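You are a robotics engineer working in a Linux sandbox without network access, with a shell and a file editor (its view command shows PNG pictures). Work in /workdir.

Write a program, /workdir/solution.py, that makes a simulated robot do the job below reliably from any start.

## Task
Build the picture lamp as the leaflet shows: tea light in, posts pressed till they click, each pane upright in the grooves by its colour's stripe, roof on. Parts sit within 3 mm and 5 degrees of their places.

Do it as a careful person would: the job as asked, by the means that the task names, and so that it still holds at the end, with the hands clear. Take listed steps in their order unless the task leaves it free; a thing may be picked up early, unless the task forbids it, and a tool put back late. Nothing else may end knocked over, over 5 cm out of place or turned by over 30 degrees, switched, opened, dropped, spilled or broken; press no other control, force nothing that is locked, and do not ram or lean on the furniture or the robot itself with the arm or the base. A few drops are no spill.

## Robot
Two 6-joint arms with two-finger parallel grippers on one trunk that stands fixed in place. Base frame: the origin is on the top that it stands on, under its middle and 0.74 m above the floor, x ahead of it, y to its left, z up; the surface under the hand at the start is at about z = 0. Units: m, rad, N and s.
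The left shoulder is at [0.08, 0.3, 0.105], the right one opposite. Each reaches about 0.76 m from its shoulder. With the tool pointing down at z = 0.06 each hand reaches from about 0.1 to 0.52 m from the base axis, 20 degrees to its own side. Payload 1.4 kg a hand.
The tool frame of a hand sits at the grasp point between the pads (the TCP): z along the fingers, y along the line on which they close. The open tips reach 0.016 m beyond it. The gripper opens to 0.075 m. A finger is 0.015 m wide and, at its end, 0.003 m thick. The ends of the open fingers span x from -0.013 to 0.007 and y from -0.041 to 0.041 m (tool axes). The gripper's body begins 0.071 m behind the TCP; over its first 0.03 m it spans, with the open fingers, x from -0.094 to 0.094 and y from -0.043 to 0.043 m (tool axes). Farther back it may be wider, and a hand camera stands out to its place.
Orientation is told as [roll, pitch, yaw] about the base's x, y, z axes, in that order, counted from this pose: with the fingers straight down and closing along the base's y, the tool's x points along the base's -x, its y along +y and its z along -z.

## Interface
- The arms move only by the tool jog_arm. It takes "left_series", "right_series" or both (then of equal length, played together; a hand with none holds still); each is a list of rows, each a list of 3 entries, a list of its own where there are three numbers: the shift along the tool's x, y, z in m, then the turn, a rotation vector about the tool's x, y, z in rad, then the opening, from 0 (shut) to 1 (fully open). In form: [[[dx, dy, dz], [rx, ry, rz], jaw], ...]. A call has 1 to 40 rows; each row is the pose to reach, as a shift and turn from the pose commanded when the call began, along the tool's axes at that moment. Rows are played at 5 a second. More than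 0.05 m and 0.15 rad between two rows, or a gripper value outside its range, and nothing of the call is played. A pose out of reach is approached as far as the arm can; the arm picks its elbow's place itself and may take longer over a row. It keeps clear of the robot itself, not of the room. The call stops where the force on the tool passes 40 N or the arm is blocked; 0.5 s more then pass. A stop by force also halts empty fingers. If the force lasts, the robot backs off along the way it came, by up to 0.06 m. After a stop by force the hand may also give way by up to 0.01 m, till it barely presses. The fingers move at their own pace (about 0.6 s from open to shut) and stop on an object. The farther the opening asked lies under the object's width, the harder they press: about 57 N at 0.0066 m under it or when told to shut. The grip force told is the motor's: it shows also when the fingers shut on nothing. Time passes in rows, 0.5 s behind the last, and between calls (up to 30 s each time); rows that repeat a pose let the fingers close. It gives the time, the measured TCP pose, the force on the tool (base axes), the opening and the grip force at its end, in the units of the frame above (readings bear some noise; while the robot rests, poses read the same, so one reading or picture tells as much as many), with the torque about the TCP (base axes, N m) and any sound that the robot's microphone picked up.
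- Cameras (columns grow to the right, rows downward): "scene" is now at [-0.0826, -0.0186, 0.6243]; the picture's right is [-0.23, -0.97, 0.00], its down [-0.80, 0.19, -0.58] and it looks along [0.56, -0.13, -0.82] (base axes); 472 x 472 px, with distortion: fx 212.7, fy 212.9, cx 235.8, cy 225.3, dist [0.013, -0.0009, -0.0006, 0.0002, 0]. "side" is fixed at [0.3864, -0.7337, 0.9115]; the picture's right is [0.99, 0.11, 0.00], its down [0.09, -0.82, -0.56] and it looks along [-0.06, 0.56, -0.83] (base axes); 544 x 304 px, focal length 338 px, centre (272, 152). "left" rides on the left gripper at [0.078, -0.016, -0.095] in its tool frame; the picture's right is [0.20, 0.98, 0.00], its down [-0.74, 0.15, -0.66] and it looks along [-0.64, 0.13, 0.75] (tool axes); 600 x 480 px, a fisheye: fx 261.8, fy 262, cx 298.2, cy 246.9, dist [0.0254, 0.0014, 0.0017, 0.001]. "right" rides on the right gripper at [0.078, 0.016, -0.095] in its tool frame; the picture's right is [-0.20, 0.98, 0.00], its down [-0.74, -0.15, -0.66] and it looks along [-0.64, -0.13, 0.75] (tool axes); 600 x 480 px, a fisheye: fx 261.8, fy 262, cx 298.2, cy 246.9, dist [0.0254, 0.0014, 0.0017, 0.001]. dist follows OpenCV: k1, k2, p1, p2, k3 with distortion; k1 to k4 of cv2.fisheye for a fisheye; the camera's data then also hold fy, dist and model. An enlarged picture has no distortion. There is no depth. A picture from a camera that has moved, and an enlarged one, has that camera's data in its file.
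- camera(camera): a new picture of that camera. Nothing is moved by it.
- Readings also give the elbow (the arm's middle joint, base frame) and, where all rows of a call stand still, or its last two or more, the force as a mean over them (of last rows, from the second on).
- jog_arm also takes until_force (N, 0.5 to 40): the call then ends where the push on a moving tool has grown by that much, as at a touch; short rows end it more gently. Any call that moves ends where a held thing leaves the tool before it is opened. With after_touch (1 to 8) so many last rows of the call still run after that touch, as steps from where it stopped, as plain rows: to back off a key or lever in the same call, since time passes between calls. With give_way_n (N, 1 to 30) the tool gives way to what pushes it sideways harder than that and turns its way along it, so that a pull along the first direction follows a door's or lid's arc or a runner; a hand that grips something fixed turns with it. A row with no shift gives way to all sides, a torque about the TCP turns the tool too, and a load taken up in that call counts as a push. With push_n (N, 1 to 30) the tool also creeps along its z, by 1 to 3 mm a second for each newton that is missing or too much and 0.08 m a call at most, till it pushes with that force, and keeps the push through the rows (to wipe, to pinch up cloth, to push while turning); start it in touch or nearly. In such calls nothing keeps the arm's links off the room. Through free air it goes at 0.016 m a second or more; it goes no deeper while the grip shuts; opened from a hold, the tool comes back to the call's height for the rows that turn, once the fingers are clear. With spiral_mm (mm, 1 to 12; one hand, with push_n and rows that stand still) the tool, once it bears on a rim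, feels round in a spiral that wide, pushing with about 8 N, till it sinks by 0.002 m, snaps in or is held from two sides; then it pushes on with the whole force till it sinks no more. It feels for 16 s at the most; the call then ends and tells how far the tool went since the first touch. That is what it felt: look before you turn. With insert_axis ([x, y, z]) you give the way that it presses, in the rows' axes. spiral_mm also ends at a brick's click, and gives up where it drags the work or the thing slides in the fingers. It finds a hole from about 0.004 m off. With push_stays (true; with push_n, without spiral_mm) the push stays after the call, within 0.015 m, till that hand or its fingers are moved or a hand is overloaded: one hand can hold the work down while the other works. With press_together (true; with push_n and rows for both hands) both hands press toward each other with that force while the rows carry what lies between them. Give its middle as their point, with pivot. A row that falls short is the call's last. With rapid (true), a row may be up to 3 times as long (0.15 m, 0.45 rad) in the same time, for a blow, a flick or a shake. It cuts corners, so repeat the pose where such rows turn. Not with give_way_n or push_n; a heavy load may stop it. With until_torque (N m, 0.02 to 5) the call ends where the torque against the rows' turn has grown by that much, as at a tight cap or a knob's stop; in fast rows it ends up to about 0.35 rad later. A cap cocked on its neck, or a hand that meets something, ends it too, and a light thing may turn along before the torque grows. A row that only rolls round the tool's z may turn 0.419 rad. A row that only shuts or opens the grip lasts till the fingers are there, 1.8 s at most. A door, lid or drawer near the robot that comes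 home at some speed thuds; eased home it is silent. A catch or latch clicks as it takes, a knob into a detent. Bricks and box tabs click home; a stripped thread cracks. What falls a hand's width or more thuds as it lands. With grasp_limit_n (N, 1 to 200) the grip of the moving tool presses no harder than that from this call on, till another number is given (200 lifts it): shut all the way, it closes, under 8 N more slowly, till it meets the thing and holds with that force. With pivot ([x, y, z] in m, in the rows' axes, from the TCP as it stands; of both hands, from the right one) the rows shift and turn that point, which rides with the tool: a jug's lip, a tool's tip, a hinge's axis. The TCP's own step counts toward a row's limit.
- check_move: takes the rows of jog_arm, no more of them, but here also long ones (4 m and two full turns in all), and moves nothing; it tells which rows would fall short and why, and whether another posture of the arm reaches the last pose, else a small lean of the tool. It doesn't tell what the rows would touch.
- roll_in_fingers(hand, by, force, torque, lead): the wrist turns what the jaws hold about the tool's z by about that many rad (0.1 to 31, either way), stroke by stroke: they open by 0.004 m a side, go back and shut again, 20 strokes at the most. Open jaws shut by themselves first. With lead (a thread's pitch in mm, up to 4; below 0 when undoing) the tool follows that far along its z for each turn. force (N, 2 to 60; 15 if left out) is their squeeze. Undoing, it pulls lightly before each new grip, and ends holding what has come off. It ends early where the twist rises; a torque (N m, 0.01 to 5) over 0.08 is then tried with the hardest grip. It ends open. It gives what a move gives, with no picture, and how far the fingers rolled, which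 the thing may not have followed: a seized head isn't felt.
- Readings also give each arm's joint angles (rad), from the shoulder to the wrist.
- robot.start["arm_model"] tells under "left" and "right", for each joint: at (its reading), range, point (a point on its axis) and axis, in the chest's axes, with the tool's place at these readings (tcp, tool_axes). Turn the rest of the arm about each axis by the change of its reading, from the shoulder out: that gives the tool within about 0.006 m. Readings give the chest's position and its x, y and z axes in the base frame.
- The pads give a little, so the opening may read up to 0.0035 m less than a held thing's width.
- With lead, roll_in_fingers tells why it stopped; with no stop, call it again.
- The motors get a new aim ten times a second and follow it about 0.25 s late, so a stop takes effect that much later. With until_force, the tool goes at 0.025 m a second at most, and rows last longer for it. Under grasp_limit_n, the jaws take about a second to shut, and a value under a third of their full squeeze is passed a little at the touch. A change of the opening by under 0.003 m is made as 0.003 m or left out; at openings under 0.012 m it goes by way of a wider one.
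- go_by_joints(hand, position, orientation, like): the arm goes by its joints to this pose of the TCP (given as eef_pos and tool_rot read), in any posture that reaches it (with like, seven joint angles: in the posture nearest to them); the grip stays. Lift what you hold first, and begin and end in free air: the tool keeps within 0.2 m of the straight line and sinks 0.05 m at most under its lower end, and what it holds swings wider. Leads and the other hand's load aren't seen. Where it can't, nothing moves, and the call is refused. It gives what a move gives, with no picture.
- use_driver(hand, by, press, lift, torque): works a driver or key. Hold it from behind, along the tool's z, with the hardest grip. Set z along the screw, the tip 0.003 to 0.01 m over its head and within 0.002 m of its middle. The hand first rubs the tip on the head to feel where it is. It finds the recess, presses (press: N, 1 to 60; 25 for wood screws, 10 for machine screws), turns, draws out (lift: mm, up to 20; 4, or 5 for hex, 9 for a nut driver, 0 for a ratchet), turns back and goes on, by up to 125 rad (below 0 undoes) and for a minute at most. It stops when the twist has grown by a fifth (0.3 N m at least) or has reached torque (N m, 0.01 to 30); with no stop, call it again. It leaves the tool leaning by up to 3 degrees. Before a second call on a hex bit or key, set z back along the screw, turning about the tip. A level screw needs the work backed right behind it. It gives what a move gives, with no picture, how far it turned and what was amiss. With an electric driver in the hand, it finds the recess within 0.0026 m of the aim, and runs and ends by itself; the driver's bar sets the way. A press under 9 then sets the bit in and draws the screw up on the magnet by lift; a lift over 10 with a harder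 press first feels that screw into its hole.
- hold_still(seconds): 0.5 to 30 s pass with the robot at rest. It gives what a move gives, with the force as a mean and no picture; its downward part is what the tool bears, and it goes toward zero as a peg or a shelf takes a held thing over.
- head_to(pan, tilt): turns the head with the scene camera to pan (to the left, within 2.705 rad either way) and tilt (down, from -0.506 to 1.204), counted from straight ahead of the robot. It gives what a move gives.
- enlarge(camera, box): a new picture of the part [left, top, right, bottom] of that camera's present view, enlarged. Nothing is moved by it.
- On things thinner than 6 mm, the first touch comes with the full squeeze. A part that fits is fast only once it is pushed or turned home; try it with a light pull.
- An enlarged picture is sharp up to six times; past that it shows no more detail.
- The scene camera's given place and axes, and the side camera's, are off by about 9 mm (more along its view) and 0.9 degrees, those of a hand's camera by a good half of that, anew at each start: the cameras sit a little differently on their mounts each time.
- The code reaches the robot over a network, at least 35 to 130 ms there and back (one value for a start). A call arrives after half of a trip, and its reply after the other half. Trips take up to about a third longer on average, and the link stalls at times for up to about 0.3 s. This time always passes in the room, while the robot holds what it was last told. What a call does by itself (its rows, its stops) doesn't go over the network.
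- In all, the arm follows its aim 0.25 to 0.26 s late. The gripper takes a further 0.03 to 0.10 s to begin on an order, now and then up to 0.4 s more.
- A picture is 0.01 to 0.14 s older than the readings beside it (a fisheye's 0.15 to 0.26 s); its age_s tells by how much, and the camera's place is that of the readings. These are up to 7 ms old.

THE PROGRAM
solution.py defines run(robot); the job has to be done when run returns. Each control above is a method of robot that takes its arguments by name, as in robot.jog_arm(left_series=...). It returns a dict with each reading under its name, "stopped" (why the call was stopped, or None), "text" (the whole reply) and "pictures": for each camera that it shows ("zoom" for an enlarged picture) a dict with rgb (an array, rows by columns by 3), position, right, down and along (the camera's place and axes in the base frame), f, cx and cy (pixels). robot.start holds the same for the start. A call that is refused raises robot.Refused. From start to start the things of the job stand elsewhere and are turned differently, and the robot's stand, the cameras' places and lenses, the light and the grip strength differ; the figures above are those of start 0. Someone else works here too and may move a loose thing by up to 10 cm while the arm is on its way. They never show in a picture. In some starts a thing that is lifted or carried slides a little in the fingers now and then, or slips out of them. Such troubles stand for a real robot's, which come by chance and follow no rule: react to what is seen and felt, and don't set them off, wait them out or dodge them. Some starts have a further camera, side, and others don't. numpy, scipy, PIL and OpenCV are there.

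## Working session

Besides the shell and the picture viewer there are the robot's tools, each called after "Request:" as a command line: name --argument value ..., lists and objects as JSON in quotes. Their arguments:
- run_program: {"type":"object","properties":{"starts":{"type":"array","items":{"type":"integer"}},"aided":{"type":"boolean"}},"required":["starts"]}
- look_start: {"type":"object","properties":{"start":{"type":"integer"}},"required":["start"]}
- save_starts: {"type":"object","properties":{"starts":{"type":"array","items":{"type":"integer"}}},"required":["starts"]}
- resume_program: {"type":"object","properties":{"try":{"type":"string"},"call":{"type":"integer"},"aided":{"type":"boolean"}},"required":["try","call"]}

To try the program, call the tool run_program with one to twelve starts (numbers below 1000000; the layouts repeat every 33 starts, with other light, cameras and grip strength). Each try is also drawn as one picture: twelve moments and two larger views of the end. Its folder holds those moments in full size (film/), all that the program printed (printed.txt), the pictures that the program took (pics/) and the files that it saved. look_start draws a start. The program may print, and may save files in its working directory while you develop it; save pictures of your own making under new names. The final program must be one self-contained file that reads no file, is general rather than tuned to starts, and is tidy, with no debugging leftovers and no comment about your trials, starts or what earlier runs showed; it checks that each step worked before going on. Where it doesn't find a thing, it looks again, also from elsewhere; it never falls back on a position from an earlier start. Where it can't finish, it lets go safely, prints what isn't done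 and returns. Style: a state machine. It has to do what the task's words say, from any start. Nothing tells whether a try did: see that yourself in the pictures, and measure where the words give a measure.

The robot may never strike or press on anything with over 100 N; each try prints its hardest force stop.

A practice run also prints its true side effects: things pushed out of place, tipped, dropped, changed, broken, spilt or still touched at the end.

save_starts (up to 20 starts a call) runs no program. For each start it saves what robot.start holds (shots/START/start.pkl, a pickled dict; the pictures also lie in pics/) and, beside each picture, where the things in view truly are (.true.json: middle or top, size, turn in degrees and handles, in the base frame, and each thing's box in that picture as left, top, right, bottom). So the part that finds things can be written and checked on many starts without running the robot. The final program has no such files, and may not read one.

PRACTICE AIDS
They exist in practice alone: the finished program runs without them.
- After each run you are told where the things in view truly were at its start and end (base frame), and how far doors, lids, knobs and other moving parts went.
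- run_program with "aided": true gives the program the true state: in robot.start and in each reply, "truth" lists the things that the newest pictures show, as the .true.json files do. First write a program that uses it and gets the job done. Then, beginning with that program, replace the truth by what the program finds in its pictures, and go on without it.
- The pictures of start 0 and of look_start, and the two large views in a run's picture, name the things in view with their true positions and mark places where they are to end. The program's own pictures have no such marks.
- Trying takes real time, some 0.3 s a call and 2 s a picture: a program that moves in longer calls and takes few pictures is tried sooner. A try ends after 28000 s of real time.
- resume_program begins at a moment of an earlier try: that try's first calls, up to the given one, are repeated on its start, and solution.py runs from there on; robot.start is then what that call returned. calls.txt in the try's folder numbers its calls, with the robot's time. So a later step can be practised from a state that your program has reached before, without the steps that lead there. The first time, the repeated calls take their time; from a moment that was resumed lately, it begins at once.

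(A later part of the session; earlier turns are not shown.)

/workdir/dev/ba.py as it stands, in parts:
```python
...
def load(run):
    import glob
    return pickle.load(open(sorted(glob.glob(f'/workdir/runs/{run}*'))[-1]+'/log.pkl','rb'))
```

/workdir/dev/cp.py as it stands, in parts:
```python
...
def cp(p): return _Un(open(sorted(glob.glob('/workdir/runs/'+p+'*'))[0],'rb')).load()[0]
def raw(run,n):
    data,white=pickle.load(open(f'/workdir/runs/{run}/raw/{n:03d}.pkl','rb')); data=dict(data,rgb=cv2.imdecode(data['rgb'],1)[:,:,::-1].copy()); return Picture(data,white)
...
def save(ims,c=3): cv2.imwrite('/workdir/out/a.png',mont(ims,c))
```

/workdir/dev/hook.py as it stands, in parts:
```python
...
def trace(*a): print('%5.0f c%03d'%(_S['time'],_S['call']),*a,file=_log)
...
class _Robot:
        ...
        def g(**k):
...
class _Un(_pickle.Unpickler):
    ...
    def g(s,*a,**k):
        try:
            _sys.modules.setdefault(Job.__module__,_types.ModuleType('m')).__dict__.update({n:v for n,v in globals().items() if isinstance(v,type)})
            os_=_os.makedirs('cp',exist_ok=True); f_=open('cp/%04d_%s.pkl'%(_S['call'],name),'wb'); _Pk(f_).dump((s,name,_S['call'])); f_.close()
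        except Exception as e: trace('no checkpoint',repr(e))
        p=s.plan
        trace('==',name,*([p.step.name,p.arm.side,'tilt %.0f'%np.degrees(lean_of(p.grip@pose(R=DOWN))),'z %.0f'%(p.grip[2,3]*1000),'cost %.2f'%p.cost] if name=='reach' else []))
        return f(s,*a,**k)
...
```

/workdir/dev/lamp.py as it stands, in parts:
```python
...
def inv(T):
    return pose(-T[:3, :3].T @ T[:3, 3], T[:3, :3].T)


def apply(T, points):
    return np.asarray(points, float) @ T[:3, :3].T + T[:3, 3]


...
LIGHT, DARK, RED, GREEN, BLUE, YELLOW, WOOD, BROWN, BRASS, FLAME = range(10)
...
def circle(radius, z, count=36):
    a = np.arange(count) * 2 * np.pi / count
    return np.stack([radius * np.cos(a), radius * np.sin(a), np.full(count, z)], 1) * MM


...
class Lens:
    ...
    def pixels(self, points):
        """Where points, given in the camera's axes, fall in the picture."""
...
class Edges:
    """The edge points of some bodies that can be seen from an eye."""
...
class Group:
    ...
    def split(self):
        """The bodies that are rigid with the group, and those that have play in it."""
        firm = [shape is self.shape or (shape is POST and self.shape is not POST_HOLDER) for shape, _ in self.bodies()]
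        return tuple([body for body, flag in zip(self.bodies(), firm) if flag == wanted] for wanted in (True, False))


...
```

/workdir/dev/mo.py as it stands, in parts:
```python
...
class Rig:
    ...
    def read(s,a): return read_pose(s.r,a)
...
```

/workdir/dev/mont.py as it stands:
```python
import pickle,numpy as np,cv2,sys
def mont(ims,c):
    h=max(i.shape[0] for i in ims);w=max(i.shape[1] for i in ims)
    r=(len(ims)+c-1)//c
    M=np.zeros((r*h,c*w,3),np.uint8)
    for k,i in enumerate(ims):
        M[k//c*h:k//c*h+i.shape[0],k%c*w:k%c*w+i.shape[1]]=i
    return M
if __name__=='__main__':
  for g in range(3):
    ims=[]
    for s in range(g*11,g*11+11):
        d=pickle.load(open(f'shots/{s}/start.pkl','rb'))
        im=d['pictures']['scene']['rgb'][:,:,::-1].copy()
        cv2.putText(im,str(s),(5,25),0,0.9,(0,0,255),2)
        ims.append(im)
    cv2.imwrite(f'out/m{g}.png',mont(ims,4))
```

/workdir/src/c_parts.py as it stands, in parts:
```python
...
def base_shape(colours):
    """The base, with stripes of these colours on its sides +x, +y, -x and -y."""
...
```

View /workdir/runs/027_start16/film.png

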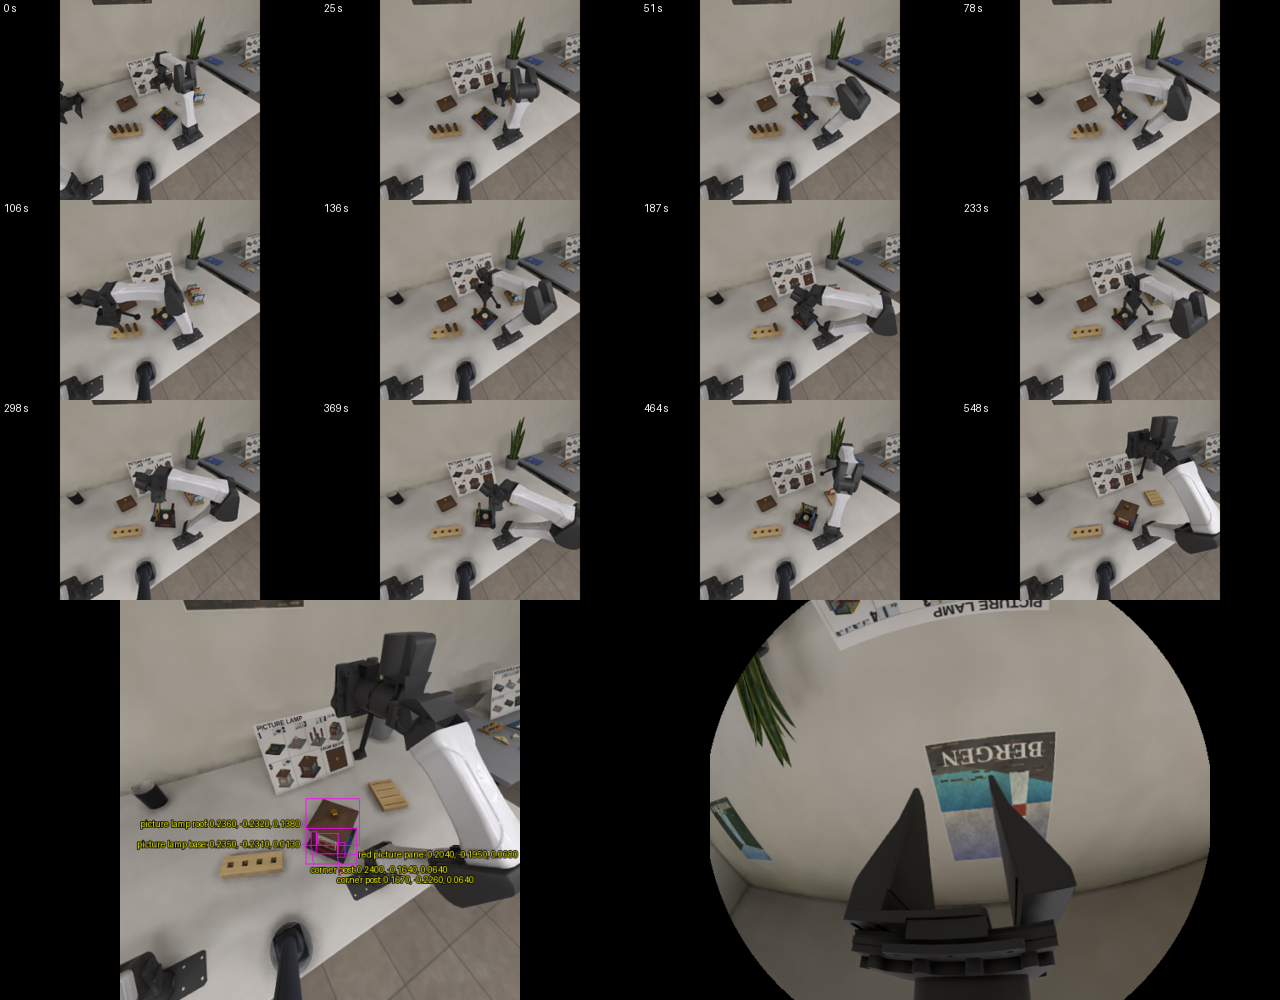

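```bash
cd /workdir; git -C /workdir status >/dev/null 2>&1 || true; mkdir -p bak && cp -r src bak/src027; for s in 26 16 5; do echo == $s; grep -c withdraw runs/027_start$s/trace.txt; grep "inspect \|cpu" runs/027_start$s/trace.txt; done; grep -v "  fit\|  kf\|jog" runs/027_start16/trace.txt | sed -n '1,40p' | cut -c1-190
```

```text
== 26
1
   60 c044 inspect tea light 0.8736263736263736 [  0.5  -0.6   0.1 | -0.1 -0.1 -0.6]
  104 c086 inspect post 4 0.8537549407114624 [  0.1  -0.1   0.2 | -0.1 -0.1 -0.2]
  164 c132 inspect post 3 0.818359375 [  0.7   0.1   1.1 |  0.1 -0.8 -0.1]
  219 c182 inspect post 2 0.7520491803278688 [ -0.2  -0.4  -1.3 |  0.0 -0.8  1.9]
  285 c247 inspect post 1 0.8406374501992032 [ -1.0  -0.9  -0.5 | -0.0  0.2  5.6]
  341 c295 inspect yellow pane 0.9655172413793104 [ -0.5  -0.0  -0.3 |  0.2  0.2  0.2]
  400 c352 inspect red pane 0.9261363636363636 [ -1.4  -0.7  -0.7 | -0.2  0.8 -0.3]
  454 c400 inspect blue pane 0.9833333333333333 [  0.5   0.1  -0.1 | -0.1 -0.5 -0.2]
  505 c448 inspect green pane 0.9302325581395349 [  0.2  -1.0  -0.4 | -0.3 -0.5  0.2]
  548 c489 inspect roof 0.8860544217687075 [ -1.2  -0.1   1.0 |  0.1  0.0  0.0]
  554 c490 cpu 86.899110893
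== 16
1
   57 c044 inspect tea light 0.6758241758241759 [  1.2  -0.1   0.4 | -0.1  0.0 -0.6]
   99 c087 inspect post 3 0.7933070866141733 [  1.3  -0.1   2.2 | -0.0 -0.5  0.0]
  160 c155 inspect post 2 0.8607843137254902 [  0.3  -0.1   0.9 | -0.0  0.2 -0.3]
  200 c194 inspect post 4 0.8411764705882353 [  0.4  -0.1   0.8 |  0.0  0.2 -0.1]
  244 c237 inspect post 1 0.8615384615384616 [  0.2  -0.0   0.9 |  0.0  0.2 -0.1]
  323 c296 inspect yellow pane 0.9393939393939394 [ -0.0   0.4  -0.4 |  0.3 -0.1  0.0]
  369 c343 inspect blue pane 0.9322033898305084 [ -0.1   0.1  -0.2 |  0.0 -0.1  0.1]
  457 c419 inspect green pane 0.9576271186440678 [  0.1   0.1  -0.4 |  0.1 -0.2 -0.0]
  507 c467 inspect red pane 0.9652777777777778 [  0.7   0.5   0.1 |  0.4 -0.1  0.1]
  543 c504 inspect roof 0.9100346020761245 [ -0.9   0.7   0.8 | -0.0 -0.2 -0.1]
  548 c505 cpu 93.165006834
== 5
2
   58 c046 inspect tea light 0.7622950819672131 [  0.3  -0.7   0.2 | -0.0 -0.1 -0.3]
  114 c112 inspect post 4 0.8918918918918919 [ -0.0   0.9   1.7 |  0.6  0.0  0.4]
  159 c155 inspect post 3 0.875 [ -0.0   0.8   1.4 |  0.8  0.1  0.5]
  221 c226 inspect post 1 0.8952569169960475 [  0.5   0.2  -0.1 |  0.1  0.1  0.6]
  264 c266 inspect post 2 0.8715953307392996 [ -0.1   0.0   0.3 | -0.1 -0.0 -0.6]
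  328 c322 inspect green pane 0.9296875 [  0.5  -0.6  -0.2 | -0.2 -0.1 -0.2]
  383 c370 inspect red pane 0.9298245614035088 [  0.0   0.3  -0.3 |  0.1  0.0  0.3]
  432 c418 inspect blue pane 0.9568965517241379 [  0.2  -0.0  -0.2 | -0.1 -0.2  0.1]
  478 c465 inspect yellow pane 0.9122807017543859 [ -0.2   0.1  -0.3 |  0.5 -0.1  0.2]
  518 c507 inspect roof 0.9048442906574394 [  0.7  -1.4   0.8 |  0.2  0.0 -0.0]
  523 c508 cpu 92.65743741300001
    0 c000 == prepare
   10 c004 == survey
   10 c004 == choose
   10 c004 == take_bearings
   14 c006 == choose
   14 c006 == reach tea light right tilt 10 z 25 cost 0.01
   21 c011 == grasp
   29 c016 == carry
   32 c019 watch [ 1.9  0.  45.7] rot [-0.7 -0.1  0.1] F [3.1 0.4 0.5] lag [-1.7  0.2 -0.8] inhand [  0.9  -0.1  -0.8 |  0.0 -0.3 -0.0] open 37.2
   32 c019 == line_up
   35 c022 watch [-1.7 -0.2 15. ] rot [-0.4  0.3 -0.1] F [-2.  0. -2.] lag [1.8 0.3 0.2] inhand [  0.9  -0.1  -0.8 |  0.0 -0.3  0.0] open 37.2
   37 c025 watch [-1.1 -0.9  8.8] rot [-0.1  0.3  0.1] F [3.  0.  1.5] lag [0.9 0.9 0.1] inhand [  0.9  -0.1  -0.8 | -0.0 -0.3  0.0] open 37.2
   37 c025 == enter
   38 c028 watch [-0.7 -0.9  4.5] rot [-0.1  0.   0.1] F [0.4 1.  1.2] lag [ 0.9  0.4 -0.3] inhand [  0.9  -0.1  -0.8 | -0.0 -0.3  0.0] open 37.2
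   42 c032 watch [1.1 0.2 0.8] rot [-0.   1.2  0.1] F [ 0.9  0.  -0.5] lag [0.7 0.1 0.5] inhand [ -0.6  -0.5   0.4 | -0.0  0.6  0.0] open 37.2
   46 c036 watch [ 4.4 -0.3 -2.4] rot [-0.  -4.3  0. ] F [2.6 0.6 1.5] lag [-0.7  0.3  0.7] inhand [ -3.6  -0.8   3.6 |  0.0 -3.8  0.1] open 37.2
   46 c036 == lower
   51 c039 watch [ 0.4 -0.2  2.3] rot [ 0.2  0.9 -0.1] F [-3.  -0.4 -1.3] lag [-3.   0.5  0.3] inhand [ -0.4  -0.4   0.3 | -0.0 -1.8  0.0] open 37.2
   51 c039 == set_down
   54 c040 == release
   57 c042 == inspect
   57 c044 inspect tea light 0.6758241758241759 [  1.2  -0.1   0.4 | -0.1  0.0 -0.6]
   57 c044 == choose
   57 c044 == reach post 3 right tilt 20 z 94 cost 0.13
   64 c049 == grasp
   71 c054 == carry
   75 c057 watch [-1.2  1.8 53.2] rot [-0.5  0.4  0.8] F [2.5 2.  1.6] lag [ 1.1 -2.2  0.4] inhand [  0.7  -0.9   0.5 |  0.3 -0.1 -0.3] open 15.2
   75 c057 == line_up
   78 c060 watch [-1.4 -1.9 20. ] rot [-0.1  0.5 -0.4] F [0.2 1.  1.4] lag [ 0.4  0.8 -0.7] inhand [  1.0  -0.9   0.3 |  0.3  0.1 -0.3] open 15.2
   80 c063 watch [-0.7 -1.7 12.8] rot [-0.1  0.2 -0.4] F [ 3.1 -0.   1.8] lag [0.8 0.6 0.2] inhand [  1.1  -0.8   0.3 |  0.2  0.2 -0.3] open 15.2
   82 c066 watch [-0.4  0.1 12.4] rot [ 0.1  0.1 -0. ] F [2.7 1.  1.3] lag [0.1 0.3 0. ] inhand [  1.1  -0.8   0.3 |  0.3  0.1 -0.3] open 15.2
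   82 c066 == enter
   83 c069 watch [-0.8  0.2  7.7] rot [ 0.2  0.3 -0.1] F [1.5 0.3 1.1] lag [0.4 0.4 0.1] inhand [  1.4  -0.7   0.2 |  0.2  0.4 -0.2] open 15.2
   86 c073 watch [-0.2  0.5  5.2] rot [ 0.1 -0.4  0.1] F [-1.2 -0.2 -1.1] lag [ 0.9 -0.   0.4] inhand [  0.9  -0.8   0.4 |  0.2 -0.0 -0.3] open 15.2
   90 c077 watch [-0.1  0.4  3.6] rot [ 0.1 -0.1  0. ] F [0.6 1.3 1.2] lag [ 0.1  0.2 -0.1] inhand [  0.8  -0.7   0.5 |  0.2 -0.1 -0.3] open 15.2
   90 c077 == lower
   92 c080 watch [-1.3  0.3  1.9] rot [ 0.2  0.3 -0.1] F [0.2 0.  8.1] lag [ 1.  -0.7 -1.6] inhand [  1.8  -0.6   0.1 |  0.2  0.6 -0.2] open 15.2
   92 c080 == press_home
   96 c083 == release
   99 c085 == inspect
```

```bash
cd /workdir && for s in 26 16 5; do echo == $s; grep -v "  fit\|  kf\|jog" runs/027_start$s/trace.txt | grep -B6 -A1 "withdraw" | cut -c1-170; done; echo; grep -v "  fit\|  kf\|jog" runs/027_start5/trace.txt | tail -22 | cut -c1-170
```

```text
== 26
  241 c197 watch [-2.3  0.2 19.7] rot [ 0.4  0.9 -0.1] F [ 1.6 -0.5  1. ] lag [ 0.7  0.5 -0.8] inhand [ -1.4   0.5  -0.6 | -0.2  0.4  0.1] open 15.2
  243 c200 watch [ 0.1  0.3 12.4] rot [-0.1  0.5  0.1] F [ 0.3 -0.4  1.3] lag [-0.9 -0.4  0.6] inhand [ -0.8   0.4  -0.8 | -0.2  0.8  0.1] open 15.2
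  243 c200 == enter
  245 c203 watch [ 1.1  0.4 10.5] rot [ 0.1 -0.4  0.1] F [ 0.1  0.3 13.3] lag [-0.6  0.  -2.4] inhand [ -1.6   0.4  -0.6 | -0.1  0.3  0.2] open 15.2
  249 c207 watch [ 0.5  0.4 10.4] rot [ 0.1 -0.6  0.4] F [-3.1  1.3 17.4] lag [-0.2  0.4 -3. ] inhand [ -0.9   0.3  -0.8 | -0.1  0.7  0.1] open 15.2
  252 c211 watch [ 0.9  0.4 10.4] rot [ 0.2 -0.8  0.1] F [-5.2 -2.  24.9] lag [ 1.3 -0.6 -5.4] inhand [ -1.0   0.2  -0.7 | -0.0  0.7  0.1] open 15.2
  252 c211 == withdraw
  254 c214 watch [ 0.  -0.9 14.1] rot [-0.3 -0.3  0.1] F [-1.6 -3.  -2.8] lag [-0.8 -0.3  1.4] inhand [ -0.9   0.2  -0.8 | -0.0  0.7  0.1] open 15.2
== 16
  120 c105 watch [-1.3  0.6 12.7] rot [ 0.3  0.5 -0. ] F [ 3.2 -1.   0.5] lag [ 0.7 -0.3  0.1] inhand [  1.7   0.1   0.2 | -0.2  1.1  0.1] open 15.2
  121 c108 watch [ 1.1 -0.3 12.6] rot [-0.2 -0.4  0.2] F [-0.4 -0.1  0.4] lag [-0.7 -0.1  0. ] inhand [  1.2   0.0   0.4 | -0.2  0.8  0.1] open 15.2
  121 c108 == enter
  123 c111 watch [ 0.9 -0.3 10.8] rot [-0.3 -0.5  0.1] F [ 0.5 -0.6 10.8] lag [ 0.6 -0.  -2.6] inhand [  1.3   0.1   0.3 | -0.2  0.9  0.0] open 15.2
  126 c115 watch [ 0.8 -0.3 10.7] rot [-0.5 -0.2  0. ] F [-3.6  0.9 15. ] lag [-0.8 -0.3 -4.4] inhand [  2.3   0.3  -0.1 | -0.3  1.5  0.1] open 15.2
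  129 c119 watch [ 0.9 -0.3 10.5] rot [-0.5 -0.2 -0. ] F [-3.9  0.6 17.5] lag [-0.5 -0.4 -5.2] inhand [  3.5   0.4  -0.5 | -0.3  2.3  0.2] open 15.2
  129 c119 == withdraw
  131 c122 watch [ 2.3 -0.7 14.8] rot [-0.7 -0.5  0.1] F [-3.1 -0.7 -2.5] lag [-1.6 -0.3  1. ] inhand [  3.0   0.4  -0.3 | -0.4  1.9  0.1] open 15.2
== 5
   80 c068 watch [-2.1 -0.5 12.8] rot [-0.1  0.8  0.2] F [-0.6 -1.6 -1.9] lag [ 0.4  0.2 -0.3] inhand [  2.3   0.2  -1.4 | -0.3  0.4 -0.1] open 15.4
   82 c071 watch [ 0.8  0.6 11.9] rot [ 0.1 -0.5 -0.2] F [ 1.1 -0.8 -1.9] lag [ 0.3 -0.4  0.6] inhand [  1.1   0.4  -1.0 | -0.3 -0.3  0.1] open 15.4
   82 c071 == enter
   84 c074 watch [ 1.4  0.8 11.4] rot [ 0.2 -0.6 -0.1] F [-0.5  0.7  7.6] lag [-0.7  0.6 -3.2] inhand [  1.1   0.3  -0.9 | -0.3 -0.3  0.1] open 15.4
   87 c078 watch [ 1.2  0.8 11.4] rot [ 0.3 -0.5  0.2] F [-1.  -1.3 14.1] lag [-1.2 -0.6 -5.2] inhand [  1.8  -0.2  -1.2 | -0.0  0.2 -0.1] open 15.4
   90 c082 watch [ 1.5  0.9 11.3] rot [ 0.3 -0.5  0.3] F [-3.3 -2.3 18.8] lag [-0.7 -0.7 -7.3] inhand [  2.5  -0.7  -1.5 |  0.2  0.6 -0.2] open 15.4
   90 c082 == withdraw
   92 c085 watch [ 1.9  0.3 16.9] rot [ 0.1 -0.5  0.1] F [-1.5 -2.2 -1.7] lag [-0.6 -0.8  0.9] inhand [  2.8  -0.7  -1.6 |  0.2  0.8 -0.2] open 15.4
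--
  183 c176 watch [-1.8  0.2 12. ] rot [-0.1  0.6  0.1] F [ 2.1 -0.9  1.5] lag [ 0.7 -0.8  0.4] inhand [  1.2   0.7  -0.5 | -0.5  2.6 -0.2] open 15.4
  185 c179 watch [-0.1  0.5 11.7] rot [ 0.1 -0.  -0.1] F [ 3.2 -0.9  1.6] lag [0.4 0.3 0.9] inhand [  1.3   0.6  -0.5 | -0.4  2.6 -0.2] open 15.4
  185 c179 == enter
  186 c182 watch [ 1.2  0.1 10.8] rot [-0.2 -0.8 -0. ] F [ 0.6 -1.5 10.1] lag [-0.3 -0.9 -2.4] inhand [  0.5   0.6  -0.3 | -0.4  2.2 -0.2] open 15.4
  190 c186 watch [ 0.7  0.1 10.7] rot [-0.1 -0.6 -0.2] F [-4.2  1.1 14.5] lag [-0.7 -0.8 -4.4] inhand [  1.0   0.6  -0.4 | -0.4  2.5 -0.2] open 15.4
  193 c190 watch [ 0.9 -0.  10.8] rot [-0.5 -0.4 -0.1] F [-3.1 -0.8 20.1] lag [-0.5 -0.8 -5.1] inhand [  1.5   0.5  -0.6 | -0.4  2.8 -0.2] open 15.4
  193 c190 == withdraw
  195 c193 watch [ 2.3 -0.2 14.8] rot [-0.5 -0.6  0. ] F [-1.1  1.2 -2.2] lag [-1.1  0.5  0.8] inhand [  1.1   0.5  -0.4 | -0.4  2.5 -0.3] open 15.4

  478 c465 == choose
  478 c465 == reach roof left tilt 30 z 54 cost 0.12
  485 c470 == grasp
  491 c475 == carry
  495 c478 watch [-4.  -2.4 44.5] rot [ 4.9 -3.3  0.4] F [ 0.5  2.6 -0.4] lag [ 0.7 -0.3  3. ] inhand [  0.7  -0.2  -1.7 |  0.1  0.4 -0.1] open 20.8
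  495 c478 == line_up
  498 c481 watch [-5.3 -6.  19.2] rot [ 3.5 -3.2  0. ] F [0.8 1.8 1.7] lag [1.8 2.1 0.9] inhand [  0.7  -0.2  -1.8 |  0.1  0.4 -0.0] open 20.8
  500 c484 watch [-4.  -4.5 13.2] rot [ 3.9 -3.6  0. ] F [ 1.6  0.7 -0.1] lag [0.8 1.  0.4] inhand [  0.7  -0.2  -1.8 |  0.1  0.4 -0.1] open 20.8
  502 c487 watch [-3.4 -3.4 12.1] rot [ 4.1 -3.7  0.1] F [ 1.3 -0.8 -2.1] lag [0.3 0.1 1. ] inhand [  0.7  -0.2  -1.8 |  0.1  0.4 -0.1] open 20.8
  502 c487 == enter
  504 c490 watch [-3.9 -2.6  5.6] rot [ 4.1 -3.7  0.2] F [1.7 1.9 1.5] lag [ 0.3 -0.4  0.7] inhand [  0.7  -0.2  -1.7 |  0.1  0.4 -0.1] open 20.8
  506 c494 watch [0.6 0.8 4.2] rot [ 3.9 -3.6  0.1] F [-1.2 -0.7 -2.5] lag [1.4 0.5 1.1] inhand [  0.7  -0.2  -1.8 |  0.1  0.4 -0.1] open 20.8
  510 c498 watch [1.2 0.8 2.4] rot [ 0.3 -0.2 -0. ] F [-1.  -2.4 -4. ] lag [-0.7 -0.4 -0.1] inhand [  0.7  -0.2  -1.8 |  0.1  0.5 -0.1] open 20.8
  510 c498 == lower
  512 c501 watch [1.2 0.7 1.2] rot [ 0. -0.  0.] F [1.7 0.7 2.4] lag [-0.9 -0.3 -1.2] inhand [  0.9  -0.2  -1.9 |  0.1  0.7 -0.1] open 20.8
  512 c501 == set_down
  515 c503 == release
  518 c505 == inspect
  518 c507 inspect roof 0.9048442906574394 [  0.7  -1.4   0.8 |  0.2  0.0 -0.0]
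  518 c507 == choose
  518 c507 == finish
  523 c508 cpu 92.65743741300001
```

```bash
cd /workdir && cat > dev/entries.py <<'EOF'
import sys,glob,re
for run in sorted(sum((glob.glob('/workdir/runs/'+a) for a in sys.argv[2:]),[])):
    L=open(run+'/trace.txt').read().split('\n'); what=''
    for i,l in enumerate(L):
        if '== reach' in l: what=l.split('reach ')[1]
        if '== enter' in l and sys.argv[1] in what:
            w=[]; j=i+1
            while j<len(L) and '==' not in L[j]:
                if 'watch' in L[j]: g=re.findall(r'\[([^\]]*)\]',L[j]); w.append(' '.join('%5.1f'%float(x) for x in g[0].split())+' F%3.0f'%float(g[2].split()[2]))
                j+=1
            print(run.split('/')[-1][:3]+'/'+run.split('start')[-1].ljust(3),l.split()[1],what.split(' z')[0].ljust(24),' | '.join(w),L[j].split('== ')[-1] if j<len(L) else '')
EOF
python3 dev/entries.py post '027_*'; python3 dev/entries.py pane '027_*'; python3 dev/entries.py light '027_*'; python3 dev/entries.py roof '027_*'
```

```text
027/16  c066 post 3 right tilt 20      -0.8   0.2   7.7 F  1 |  -0.2   0.5   5.2 F -1 |  -0.1   0.4   3.6 F  1 lower
027/16  c108 post 2 right tilt 20       0.9  -0.3  10.8 F 11 |   0.8  -0.3  10.7 F 15 |   0.9  -0.3  10.5 F 18 withdraw
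027/16  c131 post 2 right tilt 20      -1.0   0.3   8.6 F  1 |   0.0   0.1   3.7 F -1 |  -0.0   0.0   3.3 F  1 lower
027/16  c173 post 4 right tilt 20      -0.9  -0.2   7.8 F  0 |  -0.7   0.3   4.8 F -2 |  -1.2  -0.3   3.8 F  2 lower
027/16  c213 post 1 right tilt 10      -0.5   0.3   7.3 F  2 |  -0.6  -0.4   4.6 F  0 |  -0.7   0.1   3.6 F  1 lower
027/26  c062 post 4 right tilt 30      -0.8   0.2   8.3 F  2 |  -0.3  -0.5   5.7 F  1 |  -0.0  -0.5   3.8 F  2 lower
027/26  c108 post 3 left tilt 20        0.3   0.5   8.7 F  3 |   0.2  -0.1   5.4 F -1 |  -0.2  -0.3   3.1 F  2 lower
027/26  c157 post 2 left tilt 20        0.4   0.3   8.1 F  1 |  -0.0   0.1   5.9 F -1 |   0.2   0.1   3.2 F -0 lower
027/26  c200 post 1 left tilt 20        1.1   0.4  10.5 F 13 |   0.5   0.4  10.4 F 17 |   0.9   0.4  10.4 F 25 withdraw
027/26  c223 post 1 left tilt 20       -0.3  -0.5   7.4 F  2 |  -0.4  -0.2   4.3 F -1 |  -0.6  -0.5   2.9 F  0 lower
027/5   c071 post 4 left tilt 20        1.4   0.8  11.4 F  8 |   1.2   0.8  11.4 F 14 |   1.5   0.9  11.3 F 19 withdraw
027/5   c091 post 4 left tilt 20       -0.7  -0.5   8.3 F  2 |  -0.0  -0.3   5.8 F  0 |   0.2  -0.1   4.9 F  1 lower
027/5   c134 post 3 left tilt 20       -0.5  -0.7   8.4 F  0 |   0.2   0.0   5.4 F -1 |  -0.2   0.1   4.1 F  2 lower
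027/5   c179 post 1 left tilt 20        1.2   0.1  10.8 F 10 |   0.7   0.1  10.7 F 14 |   0.9  -0.0  10.8 F 20 withdraw
027/5   c205 post 1 left tilt 20       -0.3  -0.4   8.6 F  2 |  -0.1  -0.4   5.1 F  1 |  -0.6  -0.2   4.4 F  2 lower
027/5   c245 post 2 left tilt 20       -0.6   0.2   7.9 F  2 |  -0.9  -0.4   6.3 F  2 |   0.1  -0.3   3.9 F  2 lower
027/16  c268 yellow pane right tilt 30   1.8   0.9  97.6 F  2 |  -0.5  -0.1  93.8 F  1 |  -0.1   0.2  87.7 F -2 lower
027/16  c315 blue pane right tilt 30    1.7  -1.2  96.4 F  0 |  -0.0   0.8  94.8 F  3 |  -0.5  -0.0  86.9 F  1 lower
027/16  c390 green pane right tilt 30   1.2  -0.4  97.4 F  2 |   0.5   0.6  93.9 F  2 |   1.1  -0.1  87.0 F -3 lower
027/16  c438 red pane right tilt 20     0.7  -0.8  96.9 F  2 |  -0.8  -0.3  94.2 F  1 |  -0.1  -0.2  87.0 F  2 lower
027/26  c267 yellow pane right tilt 30   2.2  -1.1  96.7 F  3 |  -0.0   0.4  94.5 F  3 |   0.4   0.4  88.3 F -4 lower
027/26  c322 red pane right tilt 30     0.0   0.8  95.8 F  3 |   0.9  -1.0  94.8 F  2 |   0.9  -0.5  88.1 F -4 lower
027/26  c371 blue pane left tilt 30     0.9   0.9  97.0 F  1 |  -0.2  -0.4  93.6 F  3 |   0.2   0.3  86.2 F  2 lower
027/26  c419 green pane left tilt 40    0.3   0.1  96.8 F  2 |  -1.2   0.4  95.2 F  2 |   0.2  -0.1  85.1 F -4 lower
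027/5   c294 green pane right tilt 50   1.0  -0.5  95.7 F -1 |  -0.3  -0.3  92.4 F  3 |  -0.8  -0.2  69.2 F  3 lower
027/5   c342 red pane left tilt 30      2.9  -0.1  95.9 F  2 |   0.1   0.5  94.3 F  2 |   1.0   0.5  88.1 F -1 lower
027/5   c389 blue pane left tilt 30     1.3  -1.5  96.9 F  2 |  -0.6   0.3  94.4 F  1 |   0.1   0.4  86.2 F -3 lower
027/5   c437 yellow pane left tilt 30   0.3  -0.9  96.6 F  3 |   0.5  -0.4  95.0 F  3 |   1.2  -0.0  87.5 F -4 lower
027/16  c025 tea light right tilt 10   -0.7  -0.9   4.5 F  1 |   1.1   0.2   0.8 F -0 |   4.4  -0.3  -2.4 F  2 lower
027/26  c024 tea light right tilt 10    0.6  -0.4   4.3 F  2 |   1.6  -0.6   1.2 F -1 |   2.0  -0.6   1.0 F  0 lower
027/5   c027 tea light left tilt 10     0.8  -0.2   4.5 F  2 |   0.6   0.2   0.9 F  0 |   3.0   0.4  -0.9 F  1 lower
027/16  c485 roof right tilt 30        -4.0   3.1   5.0 F  2 |   1.4  -0.6   3.7 F  0 |   1.3  -0.6   1.6 F  0 lower
027/26  c469 roof left tilt 30         -3.5  -2.9   5.3 F  1 |   0.8   0.9   4.0 F -6 |   1.1   0.6   2.5 F -5 lower
027/5   c487 roof left tilt 30         -3.9  -2.6   5.6 F  2 |   0.6   0.8   4.2 F -2 |   1.2   0.8   2.4 F -4 lower
```

```bash
cd /workdir && cat dev/raw.py dev/fits.py; grep "c203\|c200\|c226" runs/027_start26/trace.txt | cut -c1-200;  grep -v "  fit\|  kf\|jog" runs/027_start26/trace.txt | grep -B1 "== press_home" | cut -c1-100;  grep -v "  fit\|  kf\|jog" runs/027_start5/trace.txt | grep -B1 "== press_home" | cut -c1-100
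```

```text
import sys,glob,cv2,pickle,numpy as np; sys.path.insert(0,'/workdir/dev')
from mont import mont
# usage: raw.py RUN cols call... : zoom pictures (raw, brightened) taken at these calls
run=sorted(glob.glob(f'/workdir/runs/{sys.argv[1]}') or glob.glob(f'/workdir/runs/{sys.argv[1]}*'))[-1]
ims=[]
for a in sys.argv[3:]:
    for f in sorted(glob.glob(run+'/fits/*.pkl')):
        d=pickle.load(open(f,'rb'))
        if d['call']==int(a):
            data,white=pickle.load(open(run+'/raw/%03d.pkl'%d['pics'][-1],'rb'))
            im=cv2.imdecode(data['rgb'],1); im=(np.clip(im/white[::-1]/1.0,0,1)**0.55*255).astype('u1')
            cv2.putText(im,'c'+a,(4,14),0,0.5,(0,0,255),1); ims.append(im); break
cv2.imwrite('/workdir/out/a.png',mont(ims,int(sys.argv[2])))
import sys,glob,cv2; sys.path.insert(0,'/workdir/dev')
from mont import mont
run=sorted(glob.glob(f'/workdir/runs/{sys.argv[1]}') or glob.glob(f'/workdir/runs/{sys.argv[1]}*'))[-1]
ims=[]
for a in sys.argv[3:]:
    f=f'{run}/fits/{int(a):03d}.jpg' if a.isdigit() else glob.glob(f'{run}/pics/{int(a[1:]):03d}*.png')[0]
    ims.append(cv2.imread(f))
cv2.imwrite('/workdir/out/a.png',mont(ims,int(sys.argv[2])))
  243 c200    fit 115 sup 0.93/973 [ -0.2   0.1  -0.1 |  0.1  0.0 -0.0] sd [0.  0.1 0.1] [0.96, 0.92, 0.93, 0.79]
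  243 c200    kf left base chi 0.3 off [-0.1  0.1 -0.1 -0.  -1.3 -2.9] slop [  0.9   0.6  -0.9 | -0.2 -0.6 -0.0] at [201.  75.] 97.4
  243 c200    fit 116 sup 0.70/357 [  0.1  -0.0  -0.0 | -0.0 -0.2 -0.1] sd [0.2 0.6 0.3] 
  243 c200 watch [ 0.1  0.3 12.4] rot [-0.1  0.5  0.1] F [ 0.3 -0.4  1.3] lag [-0.9 -0.4  0.6] inhand [ -0.8   0.4  -0.8 | -0.2  0.8  0.1] open 15.2
  243 c200 == enter
  245 c203    fit 117 sup 0.94/967 [ -0.4  -0.1  -0.5 |  0.1  0.0 -0.0] sd [0.  0.1 0.1] [0.96, 0.93, 0.95, 0.79]
  245 c203    kf left base chi 2.1 off [-0.1  0.1 -0.1 -0.  -1.3 -3. ] slop [  1.1   0.7  -0.5 | -0.2 -0.6  0.0] at [200.9  74.9] 97.4
  245 c203    fit 118 sup 0.75/353 [  0.1  -0.0   0.0 | -0.2 -0.2 -0.1] sd [0.2 0.6 0.3] 
  245 c203 watch [ 1.1  0.4 10.5] rot [ 0.1 -0.4  0.1] F [ 0.1  0.3 13.3] lag [-0.6  0.  -2.4] inhand [ -1.6   0.4  -0.6 | -0.1  0.3  0.2] open 15.2
   94 c078 watch [-0.2 -0.1  1.8] rot [-0.2 -0.   0.1] F [ 1.9 -1.6  3.1] lag [ 0.4 -0.1 -1.9] inhan
   94 c078 == press_home
--
  152 c122 watch [ 0.2 -0.   1.7] rot [ 0.5 -0.1  0. ] F [2.3 1.7 6.6] lag [ 0.2  0.7 -1.4] inhand [
  152 c122 == press_home
--
  207 c172 watch [0.2 0.2 1.6] rot [-0.2 -0.3 -0. ] F [1.4 0.9 5.9] lag [ 0.3 -0.1 -1.5] inhand [ -1
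  207 c172 == press_home
--
  274 c238 watch [-0.1 -0.4  1.7] rot [-0.1  0.2 -0.1] F [0.3 1.1 4.3] lag [-0.1 -0.2 -1.7] inhand [
  274 c238 == press_home
  106 c105 watch [ 0.4 -0.2  2.6] rot [ 0.4 -0.4 -0.2] F [1.7 2.4 6.5] lag [ 0.1  0.7 -2.4] inhand [
  106 c105 == press_home
--
  152 c148 watch [-0.4  0.1  1.4] rot [ 0.2 -0.1 -0.4] F [3.4 0.9 3.4] lag [ 0.6  0.7 -1.5] inhand [
  152 c148 == press_home
--
  214 c219 watch [ 0.1 -0.2  2. ] rot [-0.1 -0.1 -0. ] F [-0.4 -1.2 10.1] lag [ 0.2  0.  -1.6] inhan
  214 c219 == press_home
--
  256 c259 watch [ 0.2 -0.4  0.9] rot [ 0.1  0.  -0.4] F [0.3 3.3 4.9] lag [-0.3  1.  -0.9] inhand [
  256 c259 == press_home
```

```bash
cd /workdir && python3 dev/raw.py 027_start26 2 200 203 211 226
```

```text
(no output)
```

View /workdir/out/a.png

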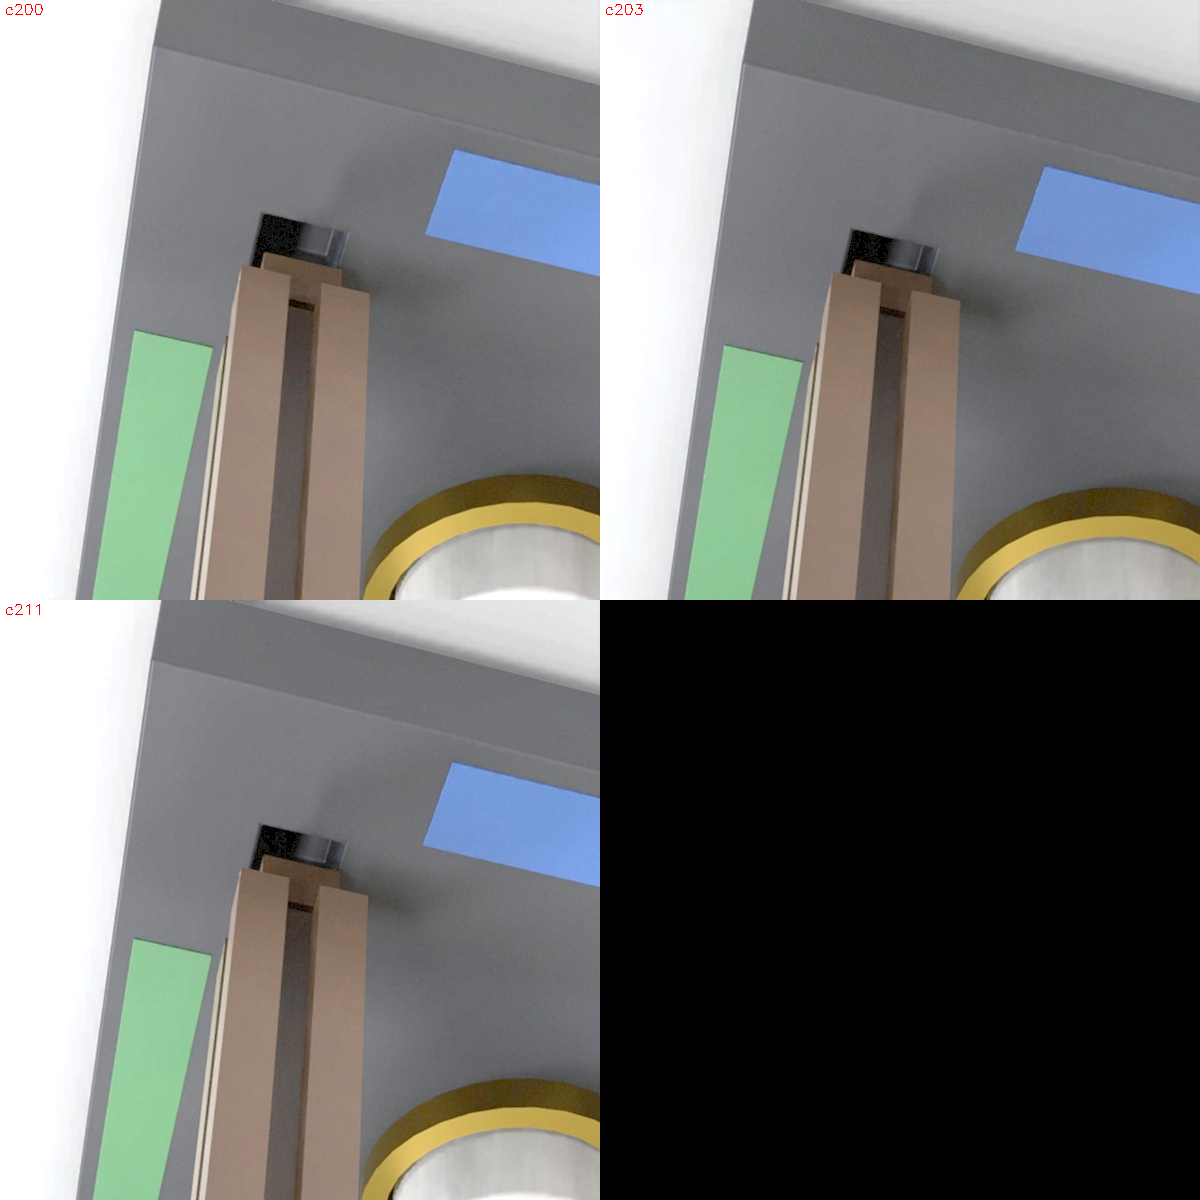

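```bash
cd /workdir && cat > /tmp/v.py <<'EOF'
exec(open('/workdir/dev/cp.py').read())
BASE=base_shape([BLUE,GREEN,YELLOW,RED])
ims=[]
for run,call in [('027_start26',203),('027_start16',111),('027_start5',74),('027_start16',69)]:
    ds=[d for d in (pickle.load(open(f,'rb')) for f in sorted(glob.glob(f'/workdir/runs/{run}/fits/*.pkl'))) if d['call']==call]
    p=raw(run,ds[0]['pics'][-1]); im=(np.clip(p.rgb/1.0,0,1)**0.5*255).astype('u1')[:,:,::-1].copy(); im=cv2.resize(im[190:390,200:400],None,fx=3,fy=3,interpolation=cv2.INTER_CUBIC)
    for d in (ds[0],ds[1]):
        cam=d['camera']; e=Edges([(eval(n),d['motion']@T) for n,T in d['bodies']],cam[:3,3],[(eval(n),T) for n,T in d['screens']])
        for q,o in zip(p.pixels(apply(inv(cam),e.points)),e.outline):
            q=(q-[200,190]+.5)*3-.5; cv2.circle(im,(int(q[0]*16),int(q[1]*16)),24,(255,0,255) if o else (255,255,0),-1,cv2.LINE_AA,4)
    ims.append(im); print(len(ds))
save(ims,2)
EOF
python3 /tmp/v.py
```

```text
2
2
2
2
```

View /workdir/out/a.png

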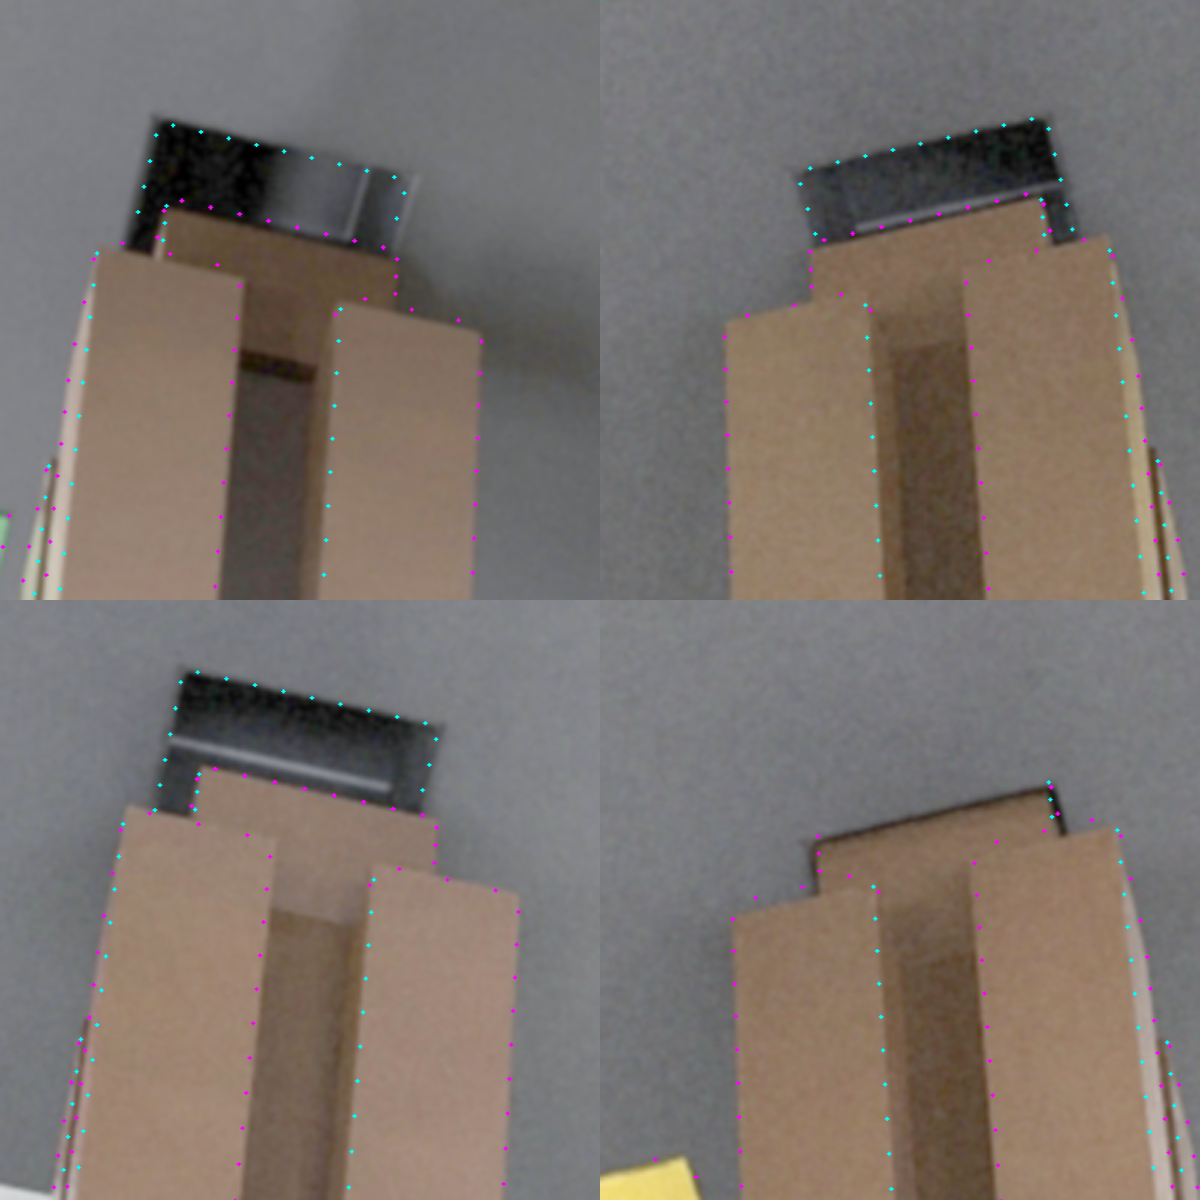

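```bash
cd /workdir; awk '{c=substr($2,2)+0; if (c>=294 && c<=320) print}' runs/027_start5/trace.txt | grep -v "  kf\|jog" | cut -c1-170 | grep -v "fit.*\[0\.[0-9]*, "; grep -h "watch" runs/027_start*/trace.txt | sed 's/.*inhand//' | awk '{gsub(/[\[\]|]/," "); if ($1*$1+$3*$3>9 || $5*$5>16) print}' | wc -l
```

```text
  304 c294    fit 185 sup 0.85/245 [  0.1  -0.1  -0.0 |  0.1  0.0 -0.1] sd [1.2 0.3 0.3] 
  304 c294 watch [  2.2  -0.6 103.3] rot [-0.2 -6.6 -0. ] F [-2.7 -5.5 -3.9] lag [-0.6  0.8 -0.9] inhand [ -0.6  -0.0  -0.5 |  0.0 -0.1  0.1] open 2.2
  304 c294 == enter
  305 c297    fit 187 sup 0.85/239 [  0.1  -0.1   0.0 |  0.2  0.0 -0.2] sd [1.2 0.3 0.4] 
  305 c297 watch [ 1.  -0.5 95.7] rot [-0.2 -5.9 -0.2] F [ 0.5  1.6 -1.4] lag [-0.1  0.9  0.7] inhand [ -0.1   0.0  -1.2 |  0.1  0.5  0.2] open 2.2
  309 c301    fit 189 sup 0.85/232 [  0.1  -0.1   0.0 |  0.1  0.0 -0.2] sd [1.3 0.3 0.4] 
  309 c301 watch [-0.3 -0.3 92.4] rot [-0.1 -6.8 -0. ] F [3.7 6.4 2.7] lag [-1.  -0.4  0.8] inhand [ -0.1   0.0  -1.2 |  0.1  0.5  0.2] open 2.2
  312 c305    fit 191 sup 0.82/153 [  0.1  -0.1   0.0 |  0.2  0.1 -0.1] sd [1.9 0.5 0.6] 
  312 c305 watch [-0.8 -0.2 69.2] rot [-1.2  0.7 -0.3] F [2.5 4.5 2.6] lag [-4.9 -6.9 -6.9] inhand [ -0.0   0.2  -1.2 | -0.1  0.5  0.2] open 2.2
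  312 c305 == lower
  315 c308    fit 193 sup 0.85/201 [  0.1  -0.2   0.0 |  0.2  0.1 -0.2] sd [1.6 0.4 0.4] 
  315 c308 watch [-1.3 -0.  79.2] rot [ 0.1  0.3 -0.4] F [2.1 5.2 2.9] lag [0.4 0.2 0.4] inhand [  0.5   0.1  -1.9 |  0.0  1.1  0.3] open 2.2
  317 c311    fit 195 sup 0.84/142 [  0.1  -0.2  -0.0 |  0.2  0.1 -0.2] sd [1.8 0.5 0.4] 
  317 c311 watch [-0.1 -0.2 60.8] rot [-0.2 -0.2 -0.2] F [ 1.7  2.1 -0.1] lag [0.6 0.6 2.9] inhand [ -0.0   0.1  -1.2 |  0.0  0.5  0.2] open 2.2
  320 c314    fit 197 sup 0.55/44 [  0.0  -0.1   0.0 | -0.0 -0.0 -0.0] sd [5.1 1.8 4. ] 
  320 c314    fit 198 sup 0.91/46 [ -0.1  -0.1  -0.4 |  0.3 -0.9 -0.0] sd [1.6 0.6 0.4] 
  320 c314    fit 199 sup 0.93/43 [  0.0  -0.1  -0.4 |  0.5 -1.2  0.0] sd [2.5 1.4 0.3] 
  320 c314    fit 200 sup 0.95/44 [  0.0  -0.1   0.0 | -0.3  0.8  0.0] sd [2.4 1.4 0.3] 
  320 c314    fit 201 sup 0.93/43 [ -0.0  -0.1  -0.3 |  0.4 -1.0  0.0] sd [2.4 1.3 0.3] 
  320 c314    fit 202 sup 0.88/43 [  0.2  -0.0  -2.0 | -0.3  0.6  0.0] sd [2.6 1.5 0.4] 
  320 c314    fit 203 sup 0.70/44 [ -0.1  -0.1   0.6 |  0.1 -0.3 -0.0] sd [2.8 1.  0.7] 
  320 c314    fit 204 sup 0.77/44 [ -0.0  -0.1  -1.5 | -0.4  0.6  0.0] sd [19.   9.2  1.8] 
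  320 c314 watch [ 3.8 -0.6 30.5] rot [-0.4 -2.   0. ] F [2.2 5.6 2.1] lag [-0.1  0.2  0.7] inhand [ -2.0  -0.1   1.1 |  0.0 -1.5 -0.0] open 2.2
  322 c317 watch [ 2.6 -0.4  0.3] rot [-0.1 -0.8 -0.1] F [-5.9 -8.5 -4. ] lag [-0.8  0.3 -0.6] inhand [ -2.0  -0.1   1.1 |  0.0 -1.5 -0.0] open 2.2
  322 c317 == set_down
  324 c318 == release
  328 c320 == inspect
27
```

```bash
cd /workdir && awk '{c=substr($2,2)+0; if (c>=298 && c<=306) print}' runs/027_start5/trace.txt | cut -c1-200; grep -n "^ *30[0-6]" runs/027_start5/calls.txt | cut -c1-900
```

```text
  309 c301    fit 188 sup 0.84/1246 [ -1.8   0.5   0.8 | -0.0  0.4  0.0] sd [0. 0. 0.] [0.84, 0.9, 0.65, 0.92, 0.55]
  309 c301    kf right base chi 10.9 off [-0.8  2.1 -0.   0.9 -2.   3.2] slop [  0.7   0.6  -4.6 |  0.2 -0.5  0.2] at [251.4 164.2] 22.2
  309 c301    fit 189 sup 0.85/232 [  0.1  -0.1   0.0 |  0.1  0.0 -0.2] sd [1.3 0.3 0.4] 
  309 c301 watch [-0.3 -0.3 92.4] rot [-0.1 -6.8 -0. ] F [3.7 6.4 2.7] lag [-1.  -0.4  0.8] inhand [ -0.1   0.0  -1.2 |  0.1  0.5  0.2] open 2.2
  312 c305    fit 190 sup 0.83/1411 [  1.3  -1.7  -0.6 | -0.2 -0.2  0.0] sd [0. 0. 0.] [0.87, 0.9, 0.89, 0.86, 0.55]
  312 c305    kf right base chi 2.8 off [-0.8  2.   0.1  0.9 -2.1  3.2] slop [ -0.1   1.5  -3.0 |  0.3 -0.2  0.1] at [251.5 163.9] 22.2
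  312 c305    fit 191 sup 0.82/153 [  0.1  -0.1   0.0 |  0.2  0.1 -0.1] sd [1.9 0.5 0.6] 
  312 c305 watch [-0.8 -0.2 69.2] rot [-1.2  0.7 -0.3] F [2.5 4.5 2.6] lag [-4.9 -6.9 -6.9] inhand [ -0.0   0.2  -1.2 | -0.1  0.5  0.2] open 2.2
  312 c305 == lower
300:300 308.7 s camera
301:301 308.8 s enlarge
302:302 310.9 s jog_arm
303:303 311.9 s jog_arm
304:304 311.9 s camera
305:305 312.0 s enlarge
306:306 314.6 s jog_arm
```

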